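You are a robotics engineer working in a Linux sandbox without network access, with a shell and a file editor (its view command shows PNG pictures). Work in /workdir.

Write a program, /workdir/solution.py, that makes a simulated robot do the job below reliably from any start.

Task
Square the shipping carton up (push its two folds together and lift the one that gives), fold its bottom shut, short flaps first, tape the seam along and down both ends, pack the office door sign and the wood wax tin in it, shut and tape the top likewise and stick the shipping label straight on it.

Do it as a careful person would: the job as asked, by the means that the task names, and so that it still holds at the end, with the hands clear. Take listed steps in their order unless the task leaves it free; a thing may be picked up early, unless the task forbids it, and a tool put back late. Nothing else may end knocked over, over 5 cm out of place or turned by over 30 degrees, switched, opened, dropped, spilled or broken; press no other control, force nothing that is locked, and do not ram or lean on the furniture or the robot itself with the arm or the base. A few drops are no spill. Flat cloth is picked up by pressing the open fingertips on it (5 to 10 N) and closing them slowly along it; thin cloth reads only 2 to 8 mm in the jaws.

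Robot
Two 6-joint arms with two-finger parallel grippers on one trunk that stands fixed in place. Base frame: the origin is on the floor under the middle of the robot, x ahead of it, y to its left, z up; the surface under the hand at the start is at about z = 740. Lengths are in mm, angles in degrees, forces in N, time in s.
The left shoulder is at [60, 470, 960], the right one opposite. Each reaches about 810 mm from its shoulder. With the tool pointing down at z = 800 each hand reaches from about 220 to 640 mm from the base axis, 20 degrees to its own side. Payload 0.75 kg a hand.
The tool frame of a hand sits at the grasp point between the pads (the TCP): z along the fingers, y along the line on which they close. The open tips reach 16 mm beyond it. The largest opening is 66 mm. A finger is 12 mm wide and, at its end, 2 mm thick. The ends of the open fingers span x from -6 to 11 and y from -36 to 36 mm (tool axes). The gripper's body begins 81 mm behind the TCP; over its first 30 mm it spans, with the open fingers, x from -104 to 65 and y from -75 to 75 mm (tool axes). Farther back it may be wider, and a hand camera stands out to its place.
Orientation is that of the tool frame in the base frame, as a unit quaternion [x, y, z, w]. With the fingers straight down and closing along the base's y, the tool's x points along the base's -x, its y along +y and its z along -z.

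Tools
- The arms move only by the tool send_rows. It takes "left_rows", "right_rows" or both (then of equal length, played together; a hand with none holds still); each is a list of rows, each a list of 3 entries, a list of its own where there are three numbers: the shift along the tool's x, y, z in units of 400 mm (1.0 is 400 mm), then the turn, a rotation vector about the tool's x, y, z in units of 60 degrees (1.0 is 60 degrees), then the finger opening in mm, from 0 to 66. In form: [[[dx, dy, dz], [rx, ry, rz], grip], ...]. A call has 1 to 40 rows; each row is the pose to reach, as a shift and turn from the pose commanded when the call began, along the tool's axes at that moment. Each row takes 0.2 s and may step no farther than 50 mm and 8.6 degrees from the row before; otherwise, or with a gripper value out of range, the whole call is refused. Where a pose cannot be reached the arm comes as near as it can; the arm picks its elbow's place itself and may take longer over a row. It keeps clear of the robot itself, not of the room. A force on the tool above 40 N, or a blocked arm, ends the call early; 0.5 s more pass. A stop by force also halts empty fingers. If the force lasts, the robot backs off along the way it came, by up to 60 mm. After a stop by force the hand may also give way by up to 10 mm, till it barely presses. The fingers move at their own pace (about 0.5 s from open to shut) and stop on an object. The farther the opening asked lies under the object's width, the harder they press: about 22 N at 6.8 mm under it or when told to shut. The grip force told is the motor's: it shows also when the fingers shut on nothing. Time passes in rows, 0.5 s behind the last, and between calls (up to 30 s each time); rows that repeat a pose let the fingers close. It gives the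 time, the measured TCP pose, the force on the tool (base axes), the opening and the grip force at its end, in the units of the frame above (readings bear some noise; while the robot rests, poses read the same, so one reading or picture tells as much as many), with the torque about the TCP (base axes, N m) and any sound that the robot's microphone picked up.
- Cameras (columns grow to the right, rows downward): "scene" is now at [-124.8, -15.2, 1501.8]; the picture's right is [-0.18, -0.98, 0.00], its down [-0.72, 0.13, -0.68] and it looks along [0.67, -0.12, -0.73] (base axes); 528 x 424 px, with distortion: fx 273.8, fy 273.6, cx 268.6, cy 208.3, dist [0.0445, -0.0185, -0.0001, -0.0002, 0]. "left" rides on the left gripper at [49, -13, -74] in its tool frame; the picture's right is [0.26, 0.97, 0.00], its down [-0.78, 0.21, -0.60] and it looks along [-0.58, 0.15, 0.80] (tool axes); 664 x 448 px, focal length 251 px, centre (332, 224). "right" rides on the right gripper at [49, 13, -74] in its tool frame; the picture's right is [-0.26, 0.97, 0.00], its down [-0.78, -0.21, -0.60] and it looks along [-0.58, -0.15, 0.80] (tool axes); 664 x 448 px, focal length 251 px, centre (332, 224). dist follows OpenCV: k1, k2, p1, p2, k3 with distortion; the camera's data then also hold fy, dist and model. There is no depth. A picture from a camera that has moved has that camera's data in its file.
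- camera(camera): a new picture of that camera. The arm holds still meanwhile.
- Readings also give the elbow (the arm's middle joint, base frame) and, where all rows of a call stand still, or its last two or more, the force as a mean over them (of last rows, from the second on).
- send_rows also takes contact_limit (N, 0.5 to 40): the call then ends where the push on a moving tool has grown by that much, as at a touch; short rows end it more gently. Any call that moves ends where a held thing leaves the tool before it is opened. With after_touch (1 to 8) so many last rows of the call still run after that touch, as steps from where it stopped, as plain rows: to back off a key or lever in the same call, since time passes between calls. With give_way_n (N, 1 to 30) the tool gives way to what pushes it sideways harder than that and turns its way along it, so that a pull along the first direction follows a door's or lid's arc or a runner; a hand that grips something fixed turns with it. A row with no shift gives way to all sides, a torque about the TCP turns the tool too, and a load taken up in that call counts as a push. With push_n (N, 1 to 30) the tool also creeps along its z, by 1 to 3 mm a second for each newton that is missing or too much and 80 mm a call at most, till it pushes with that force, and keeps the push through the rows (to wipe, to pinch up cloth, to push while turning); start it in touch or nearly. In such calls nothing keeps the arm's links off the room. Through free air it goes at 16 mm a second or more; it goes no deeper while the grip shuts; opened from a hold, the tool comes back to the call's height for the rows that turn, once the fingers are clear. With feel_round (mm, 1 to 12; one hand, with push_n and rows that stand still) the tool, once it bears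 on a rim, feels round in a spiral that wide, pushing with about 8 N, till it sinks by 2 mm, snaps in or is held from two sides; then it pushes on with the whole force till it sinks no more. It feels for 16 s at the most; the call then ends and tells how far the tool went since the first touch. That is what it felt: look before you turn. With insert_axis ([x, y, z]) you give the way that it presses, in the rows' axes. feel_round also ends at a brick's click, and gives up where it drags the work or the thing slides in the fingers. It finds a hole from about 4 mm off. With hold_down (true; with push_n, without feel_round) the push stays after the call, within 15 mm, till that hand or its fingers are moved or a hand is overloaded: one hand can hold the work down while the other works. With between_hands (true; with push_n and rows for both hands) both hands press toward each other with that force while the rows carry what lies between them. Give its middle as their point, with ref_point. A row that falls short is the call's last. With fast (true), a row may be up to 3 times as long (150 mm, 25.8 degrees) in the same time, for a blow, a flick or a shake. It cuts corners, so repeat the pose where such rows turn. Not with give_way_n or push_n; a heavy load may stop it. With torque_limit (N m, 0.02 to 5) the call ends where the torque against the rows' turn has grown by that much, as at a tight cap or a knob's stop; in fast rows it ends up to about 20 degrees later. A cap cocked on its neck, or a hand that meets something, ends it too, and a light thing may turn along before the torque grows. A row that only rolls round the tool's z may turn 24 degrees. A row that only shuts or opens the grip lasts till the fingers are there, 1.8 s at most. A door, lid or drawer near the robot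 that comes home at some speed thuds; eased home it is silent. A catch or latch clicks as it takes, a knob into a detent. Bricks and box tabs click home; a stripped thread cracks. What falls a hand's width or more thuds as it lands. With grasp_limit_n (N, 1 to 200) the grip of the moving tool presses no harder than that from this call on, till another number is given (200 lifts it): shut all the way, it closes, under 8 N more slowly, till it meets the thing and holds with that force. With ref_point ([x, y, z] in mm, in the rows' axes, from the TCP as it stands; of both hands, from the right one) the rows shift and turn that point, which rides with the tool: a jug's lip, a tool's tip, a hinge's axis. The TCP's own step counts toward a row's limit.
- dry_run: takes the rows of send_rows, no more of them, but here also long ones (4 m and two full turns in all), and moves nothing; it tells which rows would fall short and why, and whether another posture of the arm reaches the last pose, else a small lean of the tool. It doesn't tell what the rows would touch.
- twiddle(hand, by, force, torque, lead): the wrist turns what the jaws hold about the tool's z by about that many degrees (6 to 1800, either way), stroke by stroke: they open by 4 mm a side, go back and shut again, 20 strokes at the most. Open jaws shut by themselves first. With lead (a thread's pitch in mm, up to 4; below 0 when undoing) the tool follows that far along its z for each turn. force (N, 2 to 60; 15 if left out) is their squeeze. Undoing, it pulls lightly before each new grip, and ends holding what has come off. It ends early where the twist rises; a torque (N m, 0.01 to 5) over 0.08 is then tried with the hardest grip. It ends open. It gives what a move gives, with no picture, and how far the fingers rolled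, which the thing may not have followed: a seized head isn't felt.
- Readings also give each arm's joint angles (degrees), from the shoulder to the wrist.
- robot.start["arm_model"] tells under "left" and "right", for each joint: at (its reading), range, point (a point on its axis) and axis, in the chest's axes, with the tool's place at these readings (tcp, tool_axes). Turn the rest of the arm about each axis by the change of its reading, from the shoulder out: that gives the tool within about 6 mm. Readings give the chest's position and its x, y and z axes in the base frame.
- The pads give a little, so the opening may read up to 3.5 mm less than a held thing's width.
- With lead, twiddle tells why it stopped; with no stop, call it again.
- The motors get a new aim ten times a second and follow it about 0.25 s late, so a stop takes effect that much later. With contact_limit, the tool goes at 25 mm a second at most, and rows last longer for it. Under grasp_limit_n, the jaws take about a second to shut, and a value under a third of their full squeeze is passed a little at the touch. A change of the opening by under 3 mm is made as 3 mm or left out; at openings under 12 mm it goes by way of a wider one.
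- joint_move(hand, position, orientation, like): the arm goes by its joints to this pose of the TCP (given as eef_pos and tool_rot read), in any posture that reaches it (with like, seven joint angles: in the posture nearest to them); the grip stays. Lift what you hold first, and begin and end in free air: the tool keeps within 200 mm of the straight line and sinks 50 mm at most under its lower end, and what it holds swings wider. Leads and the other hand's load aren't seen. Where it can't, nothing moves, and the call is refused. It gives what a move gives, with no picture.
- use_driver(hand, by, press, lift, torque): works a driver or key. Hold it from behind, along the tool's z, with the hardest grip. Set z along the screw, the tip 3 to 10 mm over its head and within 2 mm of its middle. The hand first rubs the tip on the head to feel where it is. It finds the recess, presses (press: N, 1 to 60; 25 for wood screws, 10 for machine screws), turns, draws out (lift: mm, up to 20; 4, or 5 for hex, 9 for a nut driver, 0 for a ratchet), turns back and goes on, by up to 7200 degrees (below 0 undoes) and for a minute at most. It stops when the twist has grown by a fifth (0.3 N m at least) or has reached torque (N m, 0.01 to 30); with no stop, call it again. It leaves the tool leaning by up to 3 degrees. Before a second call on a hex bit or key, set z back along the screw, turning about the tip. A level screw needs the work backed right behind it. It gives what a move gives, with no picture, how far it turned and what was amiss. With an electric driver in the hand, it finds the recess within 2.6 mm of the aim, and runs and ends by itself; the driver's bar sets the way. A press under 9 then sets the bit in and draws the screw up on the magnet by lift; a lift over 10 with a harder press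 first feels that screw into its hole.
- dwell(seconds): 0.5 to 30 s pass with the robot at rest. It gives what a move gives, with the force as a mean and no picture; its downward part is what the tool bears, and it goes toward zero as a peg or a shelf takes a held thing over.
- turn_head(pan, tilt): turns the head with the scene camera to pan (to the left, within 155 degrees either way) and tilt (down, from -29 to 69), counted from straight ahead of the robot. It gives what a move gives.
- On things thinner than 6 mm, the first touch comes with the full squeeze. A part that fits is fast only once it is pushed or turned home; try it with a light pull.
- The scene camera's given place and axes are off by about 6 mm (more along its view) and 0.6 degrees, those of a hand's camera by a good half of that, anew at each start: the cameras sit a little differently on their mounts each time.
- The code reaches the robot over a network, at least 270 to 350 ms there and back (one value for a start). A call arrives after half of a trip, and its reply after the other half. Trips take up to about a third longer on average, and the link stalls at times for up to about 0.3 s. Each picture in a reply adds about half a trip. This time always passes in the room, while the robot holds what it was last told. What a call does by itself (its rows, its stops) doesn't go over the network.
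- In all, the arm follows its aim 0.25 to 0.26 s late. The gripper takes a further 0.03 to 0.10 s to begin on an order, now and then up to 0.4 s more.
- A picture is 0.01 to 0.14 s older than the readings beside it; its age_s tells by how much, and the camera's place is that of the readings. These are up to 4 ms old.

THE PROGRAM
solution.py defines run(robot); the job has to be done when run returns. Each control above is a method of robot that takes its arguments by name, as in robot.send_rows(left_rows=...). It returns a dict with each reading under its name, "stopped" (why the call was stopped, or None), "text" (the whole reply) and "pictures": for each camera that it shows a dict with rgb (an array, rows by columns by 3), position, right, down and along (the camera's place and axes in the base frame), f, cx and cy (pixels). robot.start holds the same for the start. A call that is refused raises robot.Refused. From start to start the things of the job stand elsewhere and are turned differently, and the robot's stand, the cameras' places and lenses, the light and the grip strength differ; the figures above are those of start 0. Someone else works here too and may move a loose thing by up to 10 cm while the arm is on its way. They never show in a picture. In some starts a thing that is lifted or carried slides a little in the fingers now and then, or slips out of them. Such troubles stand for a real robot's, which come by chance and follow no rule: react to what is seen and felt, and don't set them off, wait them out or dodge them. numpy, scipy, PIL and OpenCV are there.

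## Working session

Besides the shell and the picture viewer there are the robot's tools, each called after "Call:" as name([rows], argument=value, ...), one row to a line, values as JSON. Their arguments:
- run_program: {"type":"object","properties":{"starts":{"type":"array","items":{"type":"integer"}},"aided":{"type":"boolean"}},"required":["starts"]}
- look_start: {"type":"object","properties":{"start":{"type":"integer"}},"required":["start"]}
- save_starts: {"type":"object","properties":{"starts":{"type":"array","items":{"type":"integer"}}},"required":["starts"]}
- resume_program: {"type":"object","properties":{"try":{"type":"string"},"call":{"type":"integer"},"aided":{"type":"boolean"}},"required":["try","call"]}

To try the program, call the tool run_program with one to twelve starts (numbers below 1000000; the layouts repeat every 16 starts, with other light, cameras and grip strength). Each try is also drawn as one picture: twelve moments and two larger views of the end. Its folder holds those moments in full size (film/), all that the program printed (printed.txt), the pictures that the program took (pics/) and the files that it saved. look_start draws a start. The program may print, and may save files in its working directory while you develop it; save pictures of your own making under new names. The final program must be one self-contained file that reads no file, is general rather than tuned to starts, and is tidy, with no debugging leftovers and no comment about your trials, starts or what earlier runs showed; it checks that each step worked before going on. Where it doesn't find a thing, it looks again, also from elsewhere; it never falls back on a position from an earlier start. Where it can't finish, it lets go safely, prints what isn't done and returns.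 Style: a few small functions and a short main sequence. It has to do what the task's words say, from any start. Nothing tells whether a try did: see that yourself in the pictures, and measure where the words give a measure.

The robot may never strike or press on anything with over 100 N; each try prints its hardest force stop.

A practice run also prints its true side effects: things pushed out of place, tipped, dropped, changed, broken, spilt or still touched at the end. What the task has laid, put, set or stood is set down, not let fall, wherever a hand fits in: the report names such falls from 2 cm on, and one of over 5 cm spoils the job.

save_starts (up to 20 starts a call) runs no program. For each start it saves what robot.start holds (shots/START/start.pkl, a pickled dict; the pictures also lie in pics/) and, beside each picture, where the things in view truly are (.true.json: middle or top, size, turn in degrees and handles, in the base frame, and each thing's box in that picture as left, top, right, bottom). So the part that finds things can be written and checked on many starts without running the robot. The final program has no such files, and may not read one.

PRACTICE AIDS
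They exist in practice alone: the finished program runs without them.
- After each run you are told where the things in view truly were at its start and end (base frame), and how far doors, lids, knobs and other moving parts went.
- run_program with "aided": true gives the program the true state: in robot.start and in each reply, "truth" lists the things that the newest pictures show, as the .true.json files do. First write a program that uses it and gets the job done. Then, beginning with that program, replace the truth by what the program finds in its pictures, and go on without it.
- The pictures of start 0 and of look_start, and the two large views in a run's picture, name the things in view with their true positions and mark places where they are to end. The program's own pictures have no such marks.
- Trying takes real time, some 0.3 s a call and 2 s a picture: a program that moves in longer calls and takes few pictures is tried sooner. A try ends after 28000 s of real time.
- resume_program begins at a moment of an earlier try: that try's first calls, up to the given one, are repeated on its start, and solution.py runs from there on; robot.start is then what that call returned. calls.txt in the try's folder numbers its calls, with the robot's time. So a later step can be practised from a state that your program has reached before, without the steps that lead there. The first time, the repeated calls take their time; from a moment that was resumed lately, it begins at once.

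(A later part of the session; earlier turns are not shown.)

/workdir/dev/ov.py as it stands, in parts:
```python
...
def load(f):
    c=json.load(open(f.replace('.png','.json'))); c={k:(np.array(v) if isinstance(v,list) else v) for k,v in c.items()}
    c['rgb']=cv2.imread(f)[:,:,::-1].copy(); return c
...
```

View /tmp/m.png

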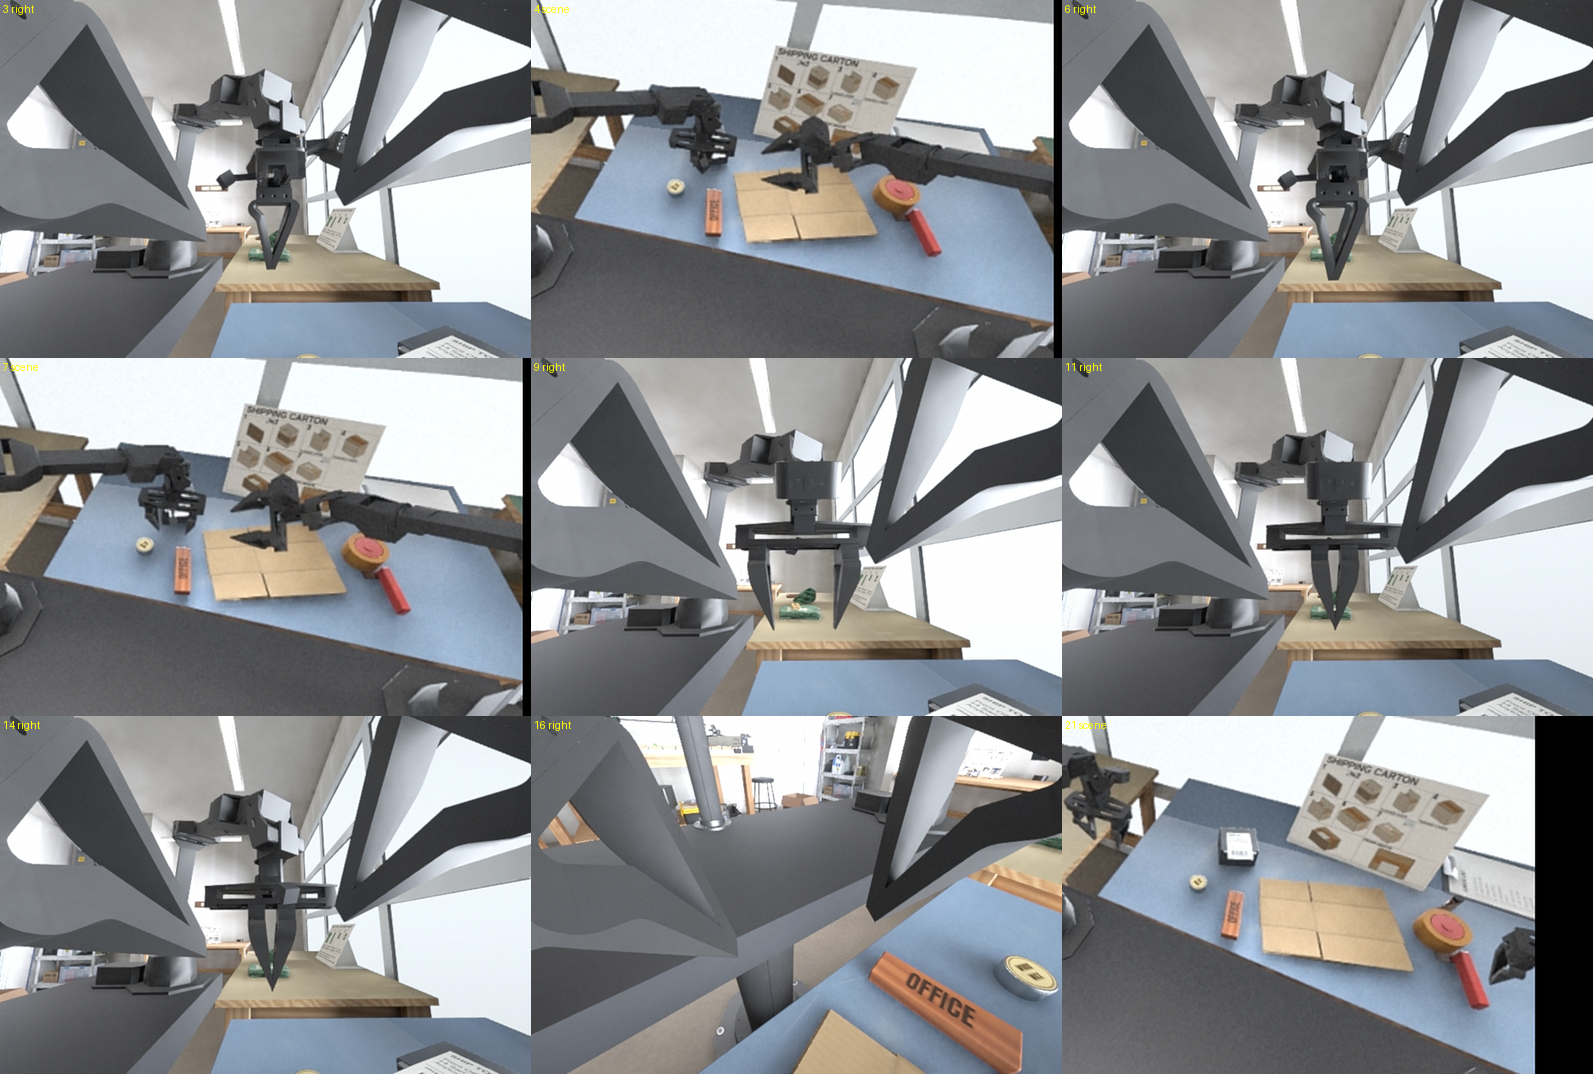

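```bash
cd /workdir; ls . dev runs; cat dev/core.py dev/motion.py
```

```text
.:
dev
pics
runs
shots
solution.py
start0

dev:
cal.py
cal2.py
core.py
dbg.py
e1.py
e2.py
e3.py
e4.py
e5.py
e6.py
e7.py
e8.py
g1.py
lay.py
lib0.py
lib1.py
log.sh
mk.py
mont.py
motion.py
ov.py
parts.txt
show.py

runs:
002_start12
003_start12
004_start12
005_start1
006_start1
007_start11
008_start11
009_start11
010_start11
011_start12
011_start8
011_start9
012_start9
013_start25
013_start9
014_start8
015_start8
016_start11
017_start11
018_start11
019_start11
020_start11
021_start9
import cv2
import numpy as np
from scipy.ndimage import gaussian_filter1d, map_coordinates
from scipy.optimize import least_squares
from scipy.spatial.transform import Rotation

HANDS = ('left', 'right')
X, Y, Z = np.eye(3)
TABLE = 740.0
TIP = 16.0


class Trouble(Exception):
    """A step failed and the job can't go on."""


# ---------------------------------------------------------------- geometry

def V(*a):
    return np.array(a, float)


def norm(v):
    return float(np.linalg.norm(v))


def unit(v):
    return np.asarray(v, float) / norm(v)


def cos(deg):
    return np.cos(np.radians(deg))


def sin(deg):
    return np.sin(np.radians(deg))


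def wrap(deg, period=360):
    return (deg + period / 2) % period - period / 2


def heading(v):
    return float(np.degrees(np.arctan2(v[1], v[0])))


def bearing(deg):
    return V(cos(deg), sin(deg), 0)


def turn_by(vec):
    return cv2.Rodrigues(np.radians(np.asarray(vec, float)))[0]


def turn_of(R):
    return np.degrees(Rotation.from_matrix(R).as_rotvec())


def rot(axis, deg):
    return turn_by(unit(axis) * deg)


def frame(z, y):
    """Tool axes with the fingers along z, closing as nearly along y as can be."""
    z = unit(z)
    y = unit(y - z * (y @ z))
    return np.column_stack([np.cross(y, z), y, z])


DOWN = frame(-Z, Y)


# ---------------------------------------------------------------- arm model

SHOULDER = {'left': V(60, 470, 960), 'right': V(60, -470, 960)}
MIRROR = {'left': -1, 'right': 1}
FLANGE = frame(X, Y)
LOW, HIGH = V(-170, -100, 20, -172, -102, -172), V(170, 68.5, 170, 172, 123, 172)


def links(hand, q):
    """Elbow, wrist, TCP and tool axes at the joint angles q."""
    s = MIRROR[hand]
    waist = rot(Z, s * q[0])
    elbow = SHOULDER[hand] + waist @ rot(Y, q[1]) @ V(60, 0, 300)
    R = waist @ rot(Y, q[1] + q[2] - 90)
    wrist = elbow + 300 * R[:, 0]
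    R = R @ rot(X, s * q[3]) @ rot(Y, q[4]) @ rot(X, s * q[5])
    return elbow, wrist, wrist + 200 * R[:, 0], R @ FLANGE


def forward(hand, q):
    return links(hand, q)[2:]


def inverse(hand, p, R, near):
    """Joint angles for a tool pose, with the wrist posture nearest to 'near'; None beyond reach."""
    s, w = MIRROR[hand], p - 200 * R[:, 2] - SHOULDER[hand]
    d, upper, kink = norm(w), np.hypot(60, 300), np.arctan2(60, 300)
    if not 20 < d < upper + 300:
        return None
    q0 = heading(w)
    q1 = np.degrees(np.arctan2(norm(w[:2]), w[2]) - np.arccos((upper ** 2 + d * d - 9e4) / (2 * upper * d)) - kink)
    q2 = 180 - np.degrees(np.arccos((upper ** 2 + 9e4 - d * d) / (600 * upper)) - kink)
    M = (rot(Z, q0) @ rot(Y, q1 + q2 - 90)).T @ R @ FLANGE.T
    a, b = np.degrees(np.arctan2(M[1, 0], -M[2, 0])), np.degrees(np.arccos(np.clip(M[0, 0], -1, 1)))
    c = np.degrees(np.arctan2(M[0, 1], M[0, 2]))
    both = V(s * q0, q1, q2, s * a, b, s * c), V(s * q0, q1, q2, wrap(s * a + 180), -b, wrap(s * c + 180))
    return min(both, key=lambda q: np.abs(q - near)[3:].sum() + 1000 * (not allowed(q)))


def allowed(q):
    return q is not None and bool(np.all(q > LOW) and np.all(q < HIGH))


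# ---------------------------------------------------------------- motion

class Arm:
    """One arm. Poses are true ones: the calibrated joint offsets are taken out on the way to the motors."""

    def __init__(self, hand, reading):
        self.hand = hand
        self.offsets = np.zeros(6)
        self.mount = np.zeros(6)
        self.read(reading)
        self.sent = self.raw
        self.aim = self.pose
        self.trim = np.zeros(6)
        self.grip = float(np.clip(self.width, 0, 66))

    def read(self, reading):
        get = lambda name: reading[self.hand + '_' + name]
        self.raw = V(*get('eef_pos')), Rotation.from_quat(get('tool_rot')).as_matrix()
        self.q = np.delete(V(*get('joint angles')), 2)
        self.force, self.width = V(*get('force')), get('width')

    def shifted(self, pose, sign):
        q = inverse(self.hand, *pose, self.q)
        if q is None:
            raise Trouble('the %s hand cannot reach %s' % (self.hand, pose[0].round()))
        return forward(self.hand, q + sign * self.offsets)

    @property
    def pose(self):
        return self.shifted(self.raw, 1)

    def command(self, p, R):
        p, R = self.shifted((p, R), -1)
        return p + self.trim[:3], turn_by(self.trim[3:]) @ R

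    def adopt(self, sent):
        """The robot has set the commanded pose by itself."""
        self.sent = sent
        self.aim = self.shifted((sent[0] - self.trim[:3], turn_by(-self.trim[3:]) @ sent[1]), 1)

    def miss(self):
        p, R = self.pose
        return np.r_[self.aim[0] - p, turn_of(self.aim[1] @ R.T)]

    def arc(self, p, R, grip=None):
        """Waypoints of a move that is straight in joint space."""
        q0 = inverse(self.hand, *self.aim, self.q)
        q1 = inverse(self.hand, p, R, q0)
        if not allowed(q1):
            raise Trouble('the %s hand cannot reach %s' % (self.hand, p.round()))
        n = int(np.abs(q1 - q0).max() / 5) + 1
        return [(*forward(self.hand, q0 + (q1 - q0) * k / n), grip) for k in range(1, n + 1)]


def between(a, b, t):
    return a[0] + (b[0] - a[0]) * t, a[1] @ turn_by(turn_of(a[1].T @ b[1]) * t)


def row(base, pose, grip):
    return [list(base[1].T @ (pose[0] - base[0]) / 400), list(turn_of(base[1].T @ pose[1]) / 60), float(grip)]


class Bot:
    def __init__(self, robot):
        self.robot = robot
        self.reply = robot.start
        self.arms = {hand: Arm(hand, robot.start) for hand in HANDS}
        self.left, self.right = self.arms.values()

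    def call(self, name, **args):
        self.reply = getattr(self.robot, name)(**args)
        if 'left_eef_pos' in self.reply:
            for arm in self.arms.values():
                arm.read(self.reply)
        return self.reply

    def sample(self, paths, step, turn):
        """Cuts waypoints (place[, axes[, opening]]; None keeps one) into rows that the hands play together."""
        now = {h: (*self.arms[h].aim, self.arms[h].grip) for h in paths}
        dense = {h: [] for h in paths}
        for k in range(max(map(len, paths.values()))):
            goal = {}
            for h, path in paths.items():
                given = (*path[min(k, len(path) - 1)], None, None)
                goal[h] = tuple(old if new is None else new for old, new in zip(now[h], given))
            n = max(max(norm(goal[h][0] - now[h][0]) / step, norm(turn_of(now[h][1].T @ goal[h][1])) / turn)
                    for h in paths)
            n = max(1, int(np.ceil(n)))
            for h in paths:
                dense[h] += [(*between(now[h], goal[h], i / n), goal[h][2]) for i in range(1, n + 1)]
            now = goal
        return dense

    def move(self, step=30, turn=6.5, hold=0, **args):
        """Moves the named hands through their waypoints. True if nothing stopped them."""
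        paths = {h: args.pop(h) for h in HANDS if h in args}
        dense = self.sample({h: p if isinstance(p, list) else [p] for h, p in paths.items()}, step, turn)
        dense = {h: d + d[-1:] * hold for h, d in dense.items()}
        while next(iter(dense.values())):
            n = min(40, len(next(iter(dense.values()))))
            for h, d in dense.items():
                wide = [k for k in range(1, n) if norm(turn_of(self.arms[h].aim[1].T @ d[k][1])) > 100]
                n = min([n] + wide)
            if not self.play({h: d[:n] for h, d in dense.items()}, args):
                return False
            dense = {h: d[n:] for h, d in dense.items()}
        return True

    def play(self, dense, options):
        sent = {h: [self.arms[h].sent] + [self.arms[h].command(p, R) for p, R, _ in d] for h, d in dense.items()}
        rows = {h + '_rows': [row(s[0], pose, w[2]) for pose, w in zip(s[1:], dense[h])] for h, s in sent.items()}
        reply = self.call('send_rows', **rows, **options)
        stopped, short = reply['stopped'] or '', 'out of reach' in reply['text']
        for h, s in sent.items():
            arm = self.arms[h]
            arm.grip = dense[h][-1][2]
            if 'as far along' in stopped:
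                k = int(stopped.split('row ')[1].split()[0])
                line = s[k][0] - s[k - 1][0]
                arm.adopt(between(s[k - 1], s[k], (arm.raw[0] - s[k - 1][0]) @ line / max(line @ line, 1e-6)))
            elif stopped or short:
                arm.adopt(arm.raw)
            else:
                arm.sent, arm.aim = s[-1], dense[h][-1][:2]
        return not (stopped or short)

    def fly(self, **goals):
        """Moves through free air, straight in joint space."""
        paths = {h: self.arms[h].arc(*goal) for h, goal in goals.items()}
        if not self.move(step=40, **paths):
            raise Trouble('an arm was stopped on its way')

    def settle(self, *hands, tolerance=1.5, tries=3):
        """Takes out the sag and lag of the soft joints."""
        for _ in range(tries):
            off = [h for h in hands if norm(self.arms[h].miss() * V(1, 1, 1, 1.5, 1.5, 1.5)) > tolerance]
            if not off:
                return
            for h in off:
                self.arms[h].trim += np.clip(self.arms[h].miss() * V(1, 1, 1, .7, .7, .7), -V(9, 9, 9, 3, 3, 3), V(9, 9, 9, 3, 3, 3))
            self.move(**{h: self.arms[h].aim for h in off})

    def picture(self, name):
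        return self.call('camera', camera=name)['pictures'][name]


def tip_at(p, R, grip=None):
    return p - TIP * R[:, 2], R, grip
```

```bash
cd /workdir; cat dev/dbg.py dev/mk.py dev/log.sh dev/show.py; cat dev/e7.py
```

```text
# ---------------------------------------------------------------- DEV ONLY
import pickle as _pk, base64 as _b64
np.set_printoptions(precision=1, suppress=True, linewidth=170)
class _D: n=0; log={}; out=open('log.txt','w'); pics=[]; bot=None; truth=None; S={}; verbose=True
def P_(*a): print(*a,file=_D.out,flush=True)
def T(name):
    for x in _D.truth or []:
        if x['name']==name: return x
def tstate():
    o=[]
    for x in _D.truth or []:
        n=x['name']
        if n.startswith('shipping carton'):
            n=''.join(w[0] for w in n.split()[2:]) if 'back' not in n else 'B'+''.join(w[0] for w in n.split()[3:])
            if 'now' in x:
                if abs(x['now'])>1: o.append('%s=%.0f'%(n,x['now']))
            elif n=='': o.insert(0,'C%s y%.0f t%s'%([int(v) for v in x['centre']],x['yaw'],x.get('tilt')))
        elif n=='red tape gun' and x.get('tilt',0)+abs(x['centre'][2]-769)>0: o.append('G%s y%.0f t%s'%([int(v) for v in x['centre']],x['yaw'],x.get('tilt')))
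    return ' '.join(sorted(o))
def _mark():
    _D.log[_D.n]=_pk.dumps(({h:a.__dict__ for h,a in _D.bot.arms.items()},_D.S,_D.n))
    _pk.dump(_D.log,open('states.pkl','wb'))
_call=Bot.call
def call(self,name,**a):
    _D.bot=self
    if _D.n and (_D.n not in _D.log or True): _mark()
    r=_call(self,name,**a); _D.n+=1
    if r.get('truth'): _D.truth=r['truth']
    if name=='camera':
        _D.pics.append((_D.n,a['camera'],{k:v for k,v in r['pictures'][a['camera']].items() if k!='rgb'},{h:dict(x.__dict__) for h,x in self.arms.items()},_D.truth))
        _pk.dump(_D.pics,open('pics.pkl','wb')); cv2.imwrite('p%03d_%s.png'%(_D.n,a['camera']),r['pictures'][a['camera']]['rgb'][:,:,::-1])
        P_('#%d pic %s'%(_D.n,a['camera']),tstate())
    ex=[l for l in r['text'].split('\n') if not l.startswith(('left_','right_','chest','head','clock','left joints','right joints','taken','stops so','stopped'))]
    if ex: P_('   !',' | '.join(ex)[:300])
    return r
Bot.call=call
_play=Bot.play
def play(self,dense,options):
    r=_play(self,dense,options); _mark()
    s='#%d %.0fs'%(_D.n,self.reply['clock'])
    for h in dense:
        a=self.arms[h]; m=-a.miss()
        s+=' %s%s e%s%s F%s w%.1f'%(h[0].upper(),a.pose[0].round().astype(int),m[:3].round().astype(int),m[3:].round().astype(int),a.force.round().astype(int),a.width)
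    st=self.reply['stopped']
    P_(s,('STOP '+st[11:75]) if st else '',tstate())
    return r
Bot.play=play
def begin(robot):
    st=robot.start; extra=0
    if 'left_eef_pos' not in st:
        st=robot.dwell(seconds=.5); extra=1
        class W:
            start=st
            def __getattr__(s,k): return getattr(r0,k)
        r0=robot; robot=W()
    b=Bot(robot); _D.bot=b; _D.truth=st.get('truth')
    if globals().get('RESUME'):
        arms,S,_D.n=_pk.loads(_b64.b64decode(RESUME)); _D.S.update(S); _D.n+=extra
        for h in HANDS: b.arms[h].__dict__.update(arms[h])
    return b
def cframe():
    c=T('shipping carton inside'); u=bearing(c['yaw']); v=np.cross(Z,u)
    return V(*c['top'][:2],740)+v*45,u,v
def ang():
    for n in ('left wall','right wall','back wall'):
        x=T('shipping carton '+n)
        if x: return x['now'] if n!='back wall' else 180-x['now']
def gun_in_tool(b):
    g=T('red tape gun')
    if not g or 'handles' not in g: return
    p,R=b.right.pose; C=R.T@(V(*g['centre'])-p); H=R.T@(V(*g['handles'][0])-p); d=C-H
    P_('    gun C',C,'H',H,'ang %.1f side %.1f'%(np.degrees(np.arctan2(d[2],abs(d[0]))),np.degrees(np.arcsin(d[1]/norm(d)))),'gf',b.reply.get('right_grasp_force'))
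KNOWN={(415,-100):{'right':(-0.8,0.43,-1.0,1.46,1.9,-1.63),'left':(1.36,1.0,-.15,-3.79,.88,3.93)},
 8:{'left':(.35,-.91,.65,1.13,-2.81,2.28),'right':(.79,-.66,.72,-1.66,-1.16,1.87)},
 12:{'left':(.11,-.2,-1.26,-.23,.18,-1.42),'right':(0,-2.09,1.46,2.06,-2.58,4.48)}}
KNOWN[9]=KNOWN[(415,-100)]
def known(b,s):
    for h,a in b.arms.items(): a.offsets=V(*KNOWN[s][h]); a.adopt(a.sent)
def full():
    for x in _D.truth or []:
        if x['name'].startswith('shipping'): P_('     ',{k:v for k,v in x.items() if k not in('box','moves','shut_open')})
import sys,glob,pickle,base64,os
# mk.py main.py [run call]
a=sys.argv[1:]
parts=[p for p in open('/workdir/dev/parts.txt').read().split()]
src=''.join(open('/workdir/dev/'+p).read() for p in parts+['dbg.py',a[0]])
if len(a)>1:
    run=sorted(glob.glob('/workdir/runs/'+a[1]+'*'))[-1]
    src+='\nRESUME=%r\n'%base64.b64encode(pickle.load(open(run+'/states.pkl','rb'))[int(a[2])]).decode()
    print(run)
open('/workdir/solution.py','w').write(src); compile(src,'s','exec')
#!/bin/bash
# log.sh [run] [n]
r=$(ls -d /workdir/runs/*${1}* | tail -1); echo $r; tail -n ${2:-60} $r/log.txt | sed 's/  */ /g; s/\[ /[/g' | cut -c1-${3:-230}
import sys,glob,os,pickle,numpy as np
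from PIL import Image, ImageDraw
sys.path.insert(0,'/workdir/dev'); from ov import proj
# show.py [run] [slice|n1,n2] [cols] [scale]
a=sys.argv[1:]
runs=sorted(glob.glob('/workdir/runs/*'))
run=runs[-1] if not a or a[0]=='-' else [r for r in runs if a[0] in os.path.basename(r)][-1]
ps=pickle.load(open(run+'/pics.pkl','rb'))
if len(a)>1 and a[1]!='-':
    ps=eval('ps[%s]'%a[1]) if ':' in a[1] else [p for p in ps if p[0] in [int(x) for x in a[1].split(',')]]
cols=int(a[2]) if len(a)>2 else 3; sc=float(a[3]) if len(a)>3 else 0.7
w,h=int(664*sc),int(448*sc)
W=Image.new('RGB',(w*cols,h*((len(ps)+cols-1)//cols)))
for k,(n,name,c,*_) in enumerate(ps):
    im=Image.open(run+'/p%03d_%s.png'%(n,name)).convert('RGB').point(lambda v:255*(v/255)**.8)
    if name=='scene':
        u,v=proj(c,[[float(os.environ.get('CX',400)),float(os.environ.get('CY',-130)),float(os.environ.get('CZ',880))]])[0]; s=c['f']*float(os.environ.get('ZM',.45))
        im=im.crop((int(u-s),int(v-s*.675),int(u+s),int(v+s*.675)))
    elif c['down'][2]>0: im=im.rotate(180)
    im=im.resize((w,h),Image.LANCZOS)
    ImageDraw.Draw(im).text((3,3),'%d %s'%(n,name),fill=(255,255,0))
    W.paste(im,((k%cols)*w,(k//cols)*h))
W.save('/tmp/m.png'); print(run,len(ps))
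def run(robot):
    b=begin(robot); R_,L_=b.right,b.left
    c=T('shipping carton'); u=bearing(c['yaw']); v=np.cross(Z,u)
    a0=ang(); H=R_.pose[0]-u*150*cos(a0)-Z*150*sin(a0); P_(H,a0)
    arc=lambda a,lead=0,rad=150:(H+u*(rad*cos(a)-lead)+Z*(rad*sin(a)),)
    b.move(right=[arc(75,8,149),arc(82,8,148),arc(89,8,147)],step=6)
    b.move(right=(None,),hold=6,push_n=12,insert_axis=list(R_.aim[1].T@-Z)); b.picture('right')
    b.move(left=[(L_.aim[0]-u*20+Z*6,),(L_.aim[0]-u*70+Z*60,),(L_.aim[0]-u*200+Z*200,)],step=10); b.picture('scene')
    for a in (100,110,120,130,140,150):
        b.move(right=[arc(a-7,8,147),arc(a-4,8,147),arc(a,8,147)],step=6)
    b.picture('scene')
    b.move(right=[arc(a,4,160) for a in (140,130,120,110,100,90,80,70)]+[arc(70,0,220)],step=10); b.picture('scene')
    b.call('dwell',seconds=10); b.picture('scene')
```

```bash
cd /workdir; cat dev/e5.py dev/e4.py; cat dev/ov.py; cat shots/9/pics/000_scene.true.json | python3 -c "
import json,sys
for x in json.load(sys.stdin)['things'] if isinstance(json.load(open('shots/9/pics/000_scene.true.json')),dict) else json.load(open('shots/9/pics/000_scene.true.json')): print(x)
" 2>/dev/null | cut -c1-330 || cat shots/9/pics/000_scene.true.json | head -50
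```

```text
def run(robot):
    b=begin(robot); R_,L_=b.right,b.left
    b.fly(left=(V(250,330,1000),DOWN,0),right=(V(300,-420,1000),DOWN,14)); b.picture('scene')
    c=T('shipping carton'); u=bearing(c['yaw']); v=np.cross(Z,u); o=V(*c['centre'][:2],740)
    P=lambda a,bb,z:o+u*a+v*bb+Z*z
    p=P(75,-10,0)
    b.fly(right=tip_at(p+Z*50,DOWN,66)); b.move(right=tip_at(p-Z*5,DOWN),contact_limit=6)
    b.move(right=(R_.aim[0]-Z*2+V(-85,25,0),),step=15); b.move(right=(R_.aim[0]+Z*60,))
    c=T('shipping carton'); u=bearing(c['yaw']); v=np.cross(Z,u); o=V(*c['centre'][:2],740)
    RL=rot(v,-33)@frame(-Z,-u); RR=rot(v,33)@frame(-Z,-u)
    vv=-25
    b.fly(left=tip_at(P(-128,vv,70),RL,0),right=tip_at(P(284,vv,70),RR,14))
    b.move(left=tip_at(P(-128,vv,22),RL),right=tip_at(P(284,vv,26),RR))
    b.move(left=tip_at(P(-128,vv,-15),RL),contact_limit=5)
    b.move(right=tip_at(P(284,vv,-15),RR),contact_limit=5)
    pl=L_.aim[0]-Z*3; pr=R_.aim[0]-Z*1
    b.move(left=(pl+u*15,),right=(pr-u*20,),step=5)
    b.move(left=(pl+u*32,),right=(pr-u*58,),step=5); b.picture('right')
    C0=R_.pose[0]
    b.move(right=(R_.aim[0]+Z*28,),step=3)
    if ang()<5: return
    H=C0-u*150-Z*5
    arc=lambda a,lead=0,rad=150:(H+u*(rad*cos(a)-lead)+Z*(rad*sin(a)+2),)
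    b.move(right=[arc(15,25),arc(20,20),arc(25,16)],step=6)
    RL2=rot(v,-45)@frame(-Z,-u)
    b.move(left=(pl+u*22+RL[:,2]*16-RL2[:,2]*16+Z*3,RL2),right=[arc(35,14),arc(45,14),arc(55,14),arc(65,14)],step=8)
    b.move(right=[arc(75,14,149),arc(85,14,148),arc(97,14,147)],step=8); b.picture('scene'); b.picture('right')
    b.move(left=[(L_.aim[0]-u*30+Z*20,),(L_.aim[0]-u*100+Z*200,)])
    for a in (110,120,130,140,148):
        b.move(right=[arc(a-5,12,147),arc(a,12,147)],step=8)
    b.picture('scene')
    b.move(right=[arc(a,4,152) for a in (140,130,120,110,100,90)]+[arc(90,0,200)],step=10); b.picture('scene'); full()
    b.call('dwell',seconds=10); b.picture('scene')
def run(robot):
    b=begin(robot); R_,L_=b.right,b.left
    b.fly(left=(V(250,330,1000),DOWN,66)); b.picture('scene')
    for al,flip,gxo,h in ((35,1,50,766),(0,1,50,769),(30,-1,50,766)):
        g=T('red tape gun'); gx=bearing(g['yaw']); gy=np.cross(Z,gx); H=V(*g['handles'][0])
        Rg=rot(gy,-al)@frame(-Z,flip*gy); p=H+gx*gxo; p[2]=h
        P_('variant',al,flip,Rg[:,2],gx)
        try: b.fly(right=(p+Z*90,Rg,56))
        except Trouble as e: P_(e); continue
        b.move(right=(p,),contact_limit=10); b.settle('right'); b.picture('right'); gun_in_tool(b)
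        b.move(right=(None,None,0),hold=5); gun_in_tool(b)
        for dz in (20,40,70,100,140,180):
            b.move(right=(p+Z*dz,),step=12); gun_in_tool(b)
        b.call('dwell',seconds=5); gun_in_tool(b); b.picture('right'); b.picture('scene')
        b.move(right=(p+Z*4,),step=12); gun_in_tool(b)
        b.move(right=(None,None,56),hold=3); b.move(right=(p+Z*120,)); b.picture('scene')
import json,numpy as np,cv2,sys
def load(f):
    c=json.load(open(f.replace('.png','.json'))); c={k:(np.array(v) if isinstance(v,list) else v) for k,v in c.items()}
    c['rgb']=cv2.imread(f)[:,:,::-1].copy(); return c
def proj(c,P):
    P=np.atleast_2d(P)-c['position']; x=P@c['right']/(P@c['along']); y=P@c['down']/(P@c['along'])
    if 'dist' in c:
        k1,k2,p1,p2,k3=c['dist']; r=x*x+y*y; s=1+k1*r+k2*r*r+k3*r**3
        x,y=x*s+2*p1*x*y+p2*(r+2*x*x),y*s+p1*(r+2*y*y)+2*p2*x*y
    return np.c_[c['cx']+c['f']*x,c['cy']+c.get('fy',c['f'])*y]
def unproj(c,uv,z):
    uv=np.atleast_2d(uv).astype(float)
    x=(uv[:,0]-c['cx'])/c['f']; y=(uv[:,1]-c['cy'])/c.get('fy',c['f'])
    if 'dist' in c:
        K=np.array([[c['f'],0,c['cx']],[0,c['fy'],c['cy']],[0,0,1]])
        x,y=cv2.undistortPoints(uv[:,None],K,c['dist'])[:,0].T
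    d=np.outer(x,c['right'])+np.outer(y,c['down'])+c['along']
    return c['position']+d*((z-c['position'][2])/d[:,2])[:,None]
def ortho(c,z,x0,x1,y0,y1,s=1):
    X,Y=np.meshgrid(np.arange(x1,x0,-1/s),np.arange(y1,y0,-1/s),indexing='ij')
    uv=proj(c,np.c_[X.ravel(),Y.ravel(),np.full(X.size,z)]).astype(np.float32).reshape(*X.shape,2)
    return cv2.remap(c['rgb'],uv[...,0],uv[...,1],cv2.INTER_CUBIC)
{'name': 'shipping carton', 'centre': [415.0, -100.0, 742.0], 'size': [220.0, 101.0, 4.0], 'yaw': -73.0, 'tilt': 0, 'foot_top_z': [740.0, 743.0]}
{'name': 'office door sign', 'centre': [335.0, 72.0, 752.0], 'size': [150.0, 45.0, 24.0], 'yaw': 10.0, 'tilt': 0, 'foot_top_z': [740.0, 764.0], 'box': [274, 220, 287, 254]}
{'name': 'shipping carton inside', 'top': [373.0, -113.0, 818.0], 'size': [208.0, 138.0], 'yaw': -73.0}
{'name': 'wood wax tin', 'centre': [390.0, 204.0, 753.0], 'size': [54.0, 54.0, 26.0], 'yaw': 66.0, 'tilt': 0, 'foot_top_z': [740.0, 766.0], 'box': [247, 212, 259, 226]}
{'name': 'shipping label', 'centre': [545.0, 128.0, 815.0], 'size': [76.0, 114.0, 0.0], 'yaw': -69.0, 'tilt': 0, 'foot_top_z': [814.0, 816.0], 'box': [269, 178, 289, 198]}
{'name': 'shipping carton left bottom flap', 'centre': [324.0, -92.0, 748.0], 'handles': [[302.0, -123.0, 749.0]], 'moves': 'turns', 'axis': [0.29, -0.96, 0.03], 'pivot': [360.0, -80.0, 748.0], 'now': 0.0, 'shut_open': [90.0, 0.0], 'box': [302, 237, 343, 258]}
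{'name': 'shipping carton front bottom flap', 'centre': [330.0, -126.0, 742.0], 'handles': [[291.0, -101.0, 742.0]], 'moves': 'turns', 'axis': [-0.29, 0.96, 0.0], 'pivot': [367.0, -115.0, 742.0], 'now': 0.0, 'shut_open': [90.0, 0.0], 'box': [302, 239, 361, 259]}
{'name': 'shipping carton left wall', 'centre': [405.0, -67.0, 748.0], 'moves': 'turns', 'axis': [-0.96, -0.29, 0.0], 'pivot': [427.0, -138.0, 749.0], 'now': 2.0, 'shut_open': [90.0, 0.0], 'box': [297, 218, 338, 241]}
{'name': 'shipping carton back bottom flap', 'centre': [374.0, -270.0, 751.0], 'handles': [[356.0, -312.0, 751.0]], 'moves': 'turns', 'axis': [0.29, -0.96, 0.0], 'pivot': [411.0, -258.0, 751.0], 'now': 0.0, 'shut_open': [90.0, 0.0], 'box': [339, 235, 401, 256]}
{'name': 'shipping carton back wall', 'centre': [459.0, -244.0, 751.0], 'moves': 'turns', 'axis': [-0.96, -0.29, 0.0], 'pivot': [491.0, -349.0, 749.0], 'now': 178.0, 'shut_open': [90.0, 0.0], 'box': [332, 215, 393, 239]}
{'name': 'shipping carton left top flap', 'centre': [486.0, -42.0, 748.0], 'handles': [[515.0, -33.0, 748.0]], 'moves': 'turns', 'axis': [-0.29, 0.96, -0.03], 'pivot': [450.0, -53.0, 748.0], 'now': 0.0, 'shut_open': [90.0, 0.0], 'box': [295, 205, 331, 221]}
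{'name': 'shipping carton front top flap', 'centre': [500.0, -74.0, 742.0], 'handles': [[529.0, -66.0, 742.0]], 'moves': 'turns', 'axis': [0.29, -0.96, 0.0], 'pivot': [464.0, -85.0, 742.0], 'now': 0.0, 'shut_open': [90.0, 0.0]}
{'name': 'shipping carton back top flap', 'centre': [544.0, -218.0, 751.0], 'handles': [[573.0, -209.0, 751.0]], 'moves': 'turns', 'axis': [-0.29, 0.96, 0.0], 'pivot': [508.0, -229.0, 751.0], 'now': 0.0, 'shut_open': [90.0, 0.0], 'box': [328, 202, 381, 218]}
{'name': 'label feeder', 'centre': [569.0, 138.0, 777.0], 'size': [120.0, 118.0, 75.0], 'yaw': -69.0, 'tilt': 0, 'foot_top_z': [740.0, 815.0], 'box': [263, 173, 293, 203]}
{'name': 'red tape gun', 'centre': [476.0, -457.0, 769.0], 'size': [307.0, 125.0, 58.0], 'yaw': 11.0, 'tilt': 0, 'foot_top_z': [740.0, 798.0], 'handles': [[388.0, -492.0, 769.0]], 'box': [396, 198, 447, 269]}
```

View /workdir/start0/pics/000_scene.png

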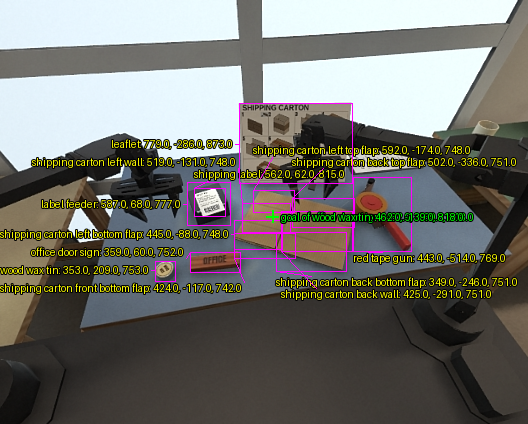

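```bash
cd /workdir; cat dev/lay.py | head -40; python3 dev/lay.py; cat dev/e8.py | head -20
```

```text
import json,glob,numpy as np,cv2
W=[]
for s in range(16):
    th={}
    for f in glob.glob(f'/workdir/shots/{s}/pics/*.true.json'):
        t=json.load(open(f))
        for x in (t if isinstance(t,list) else t['things']): th[x['name']]=x
    k=.36; im=np.full((260,400,3),255,np.uint8)
    P=lambda x,y:(int((400-y)*k),int((850-x)*k))
    def rect(c,sz,yaw,col,off=(0,0)):
        u=np.array([np.cos(np.radians(yaw)),np.sin(np.radians(yaw))]); v=np.array([-u[1],u[0]]); c=np.array(c[:2])+u*off[0]+v*off[1]
        cv2.polylines(im,[np.array([P(*(c+u*a*sz[0]/2+v*b*sz[1]/2)) for a,b in((1,1),(1,-1),(-1,-1),(-1,1))])],True,col,1,cv2.LINE_AA)
    for x in range(200,900,100): cv2.line(im,P(x,400),P(x,-720),(230,230,230))
    for y in range(-700,500,100): cv2.line(im,P(850,y),P(130,y),(230,230,230) if y else (170,170,170))
    cv2.circle(im,P(60,470),int(590*k),(200,200,255)); cv2.circle(im,P(60,470),int(737*k),(200,200,255)); cv2.circle(im,P(60,-470),int(590*k),(200,255,200)); cv2.circle(im,P(60,-470),int(737*k),(200,255,200))
    for n,x in th.items():
        if n=='shipping carton': rect(x['centre'],(370,253),x['yaw'],(30,120,180),(75,0))
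        elif 'size' in x and 'centre' in x: rect(x['centre'],x['size'],x['yaw'],(0,0,200) if 'gun' in n else (0,0,0))
    import sys; sys.path.insert(0,'/workdir/dev'); from ov import load,unproj
    c=load(f'/workdir/shots/{s}/pics/000_scene.png'); I=c['rgb'].astype(float); m=((I[...,2]>I[...,0]*1.15)&(I[...,2]>60)&(I[...,2]<235)).astype(np.uint8)
    m=cv2.morphologyEx(m,cv2.MORPH_OPEN,np.ones((3,3)))
    for u in range(0,528,4):
        r=np.nonzero(m[:,u])[0]
        if len(r):
            p=unproj(c,[u,r[-1]+.5],740)[0]
            if p[0]<600: cv2.circle(im,P(*p[:2]),1,(255,0,0))
    cv2.putText(im,str(s),(3,14),0,.5,(0,0,0)); im[0]=0; im[:,0]=0; W.append(im)
cv2.imwrite('/tmp/m.png',np.vstack([np.hstack(W[i:i+4]) for i in range(0,16,4)]))
CAMP={'left':V(49,-13,-74),'right':V(49,13,-74)}
def camaxes(h):
    s=1 if h=='left' else -1
    a=unit(V(-.58,.15*s,.8)); r=unit(V(.26*s,.97,0)); r=unit(r-a*(r@a)); return np.column_stack([r,np.cross(a,r),a])
def view(h,eye,target,up):
    a=unit(target-eye); r=unit(np.cross(a,up)); R=np.column_stack([r,np.cross(a,r),a])@camaxes(h).T
    return eye-R@CAMP[h],R
def run(robot):
    b=begin(robot); R_,L_=b.right,b.left; known(b,9)
    p=V(330,110,930)
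    b.fly(left=(p,DOWN,0),right=(*view('right',V(330,-130,990),V(330,110,1030),-Z),66)); b.picture('right'); b.picture('scene')
    b.move(left=(None,None,66),hold=2); b.picture('right'); b.picture('scene')
    b.fly(left=(p,frame(-Z,X),66)); b.picture('right')
    b.move(left=(None,None,0),hold=2); b.picture('right')
    b.fly(left=(p,frame(-Z,-X),0)); b.picture('right')
    b.fly(left=(V(250,400,1000),DOWN,66),right=(*view('right',V(330,-130,1000),V(150,0,833),-Z),66)); b.picture('right')
    b.fly(right=(V(250,-400,1000),DOWN,66))
    b.call('turn_head',pan=25,tilt=50); b.picture('scene')
```

View /tmp/m.png

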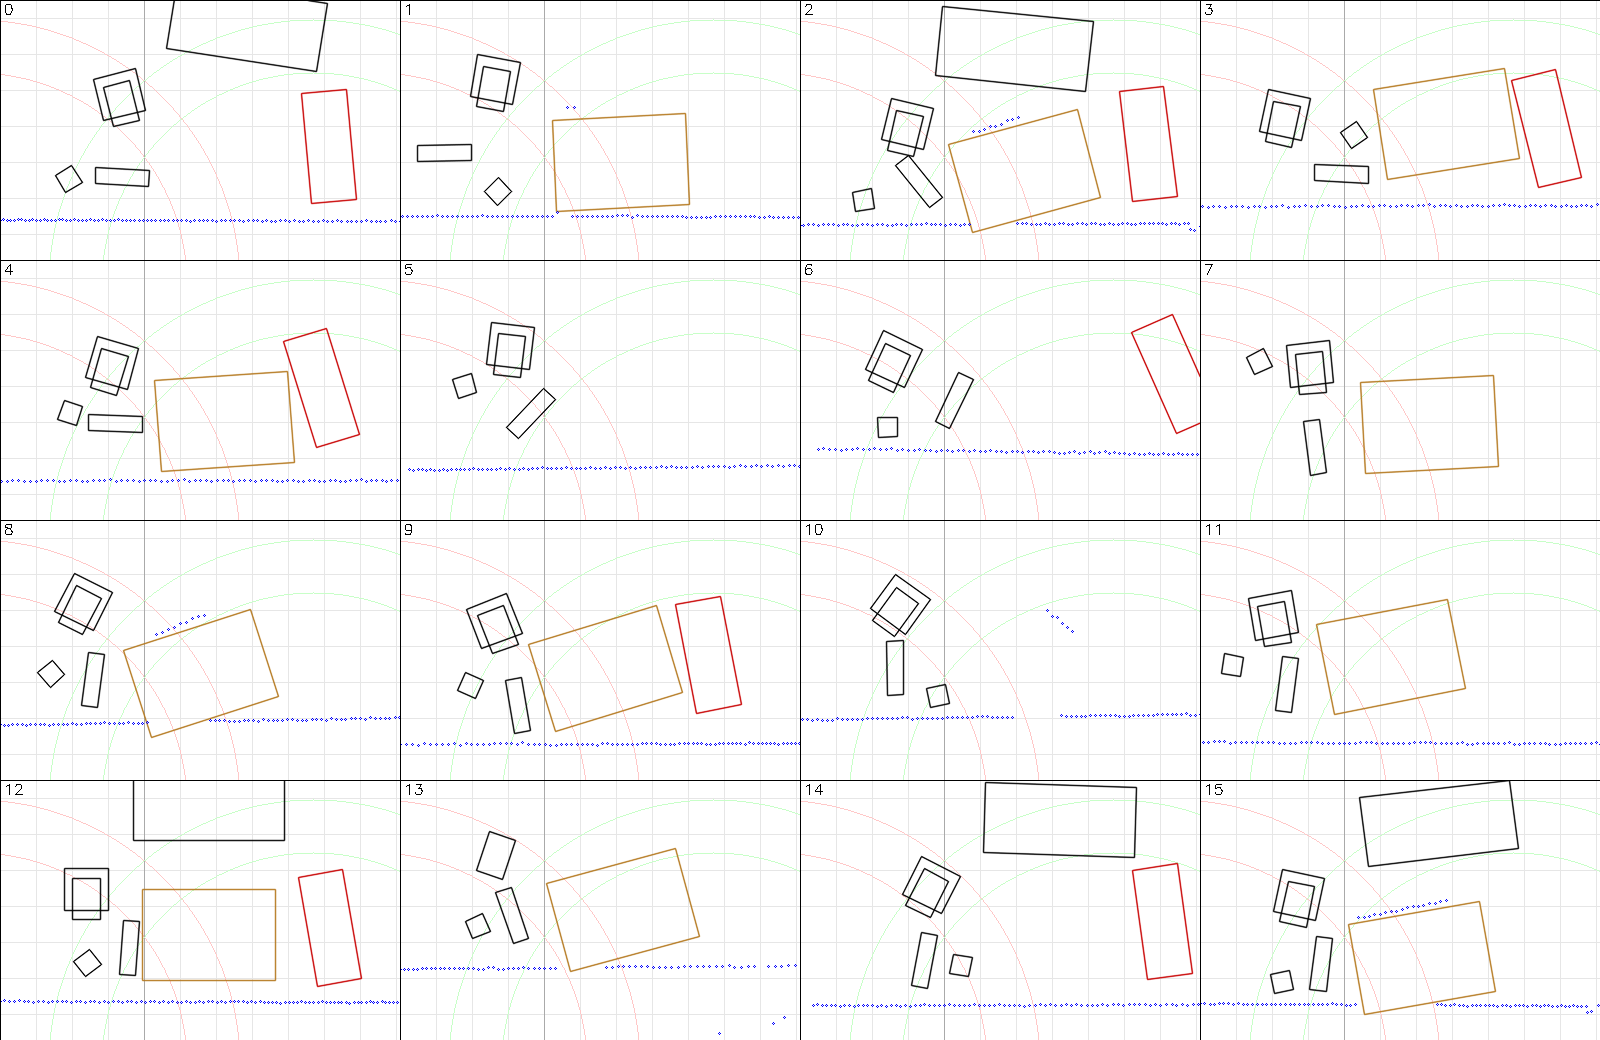

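```bash
cd /workdir; ls runs/021_start9 | head -30; python3 - <<'E'
import cv2,numpy as np,glob
fs=sorted(glob.glob('runs/021_start9/p0*png'))
a=cv2.imread('runs/021_start9/p016_right.png'); b=cv2.imread(fs[-1]); print(fs[-1])
g=lambda im:(255*(im/255.)**.55).astype(np.uint8)
W=np.zeros((448,664+528,3),np.uint8); W[:,:664]=g(a); W[:424,664:]=g(b)
cv2.imwrite('/tmp/m.png',W)
E
```

```text
calls.txt
film
film.png
log.txt
p003_right.png
p004_scene.png
p006_right.png
p007_scene.png
p009_right.png
p011_right.png
p014_right.png
p016_right.png
p021_scene.png
pics
pics.pkl
printed.txt
solution.py
states.pkl
runs/021_start9/p021_scene.png
```

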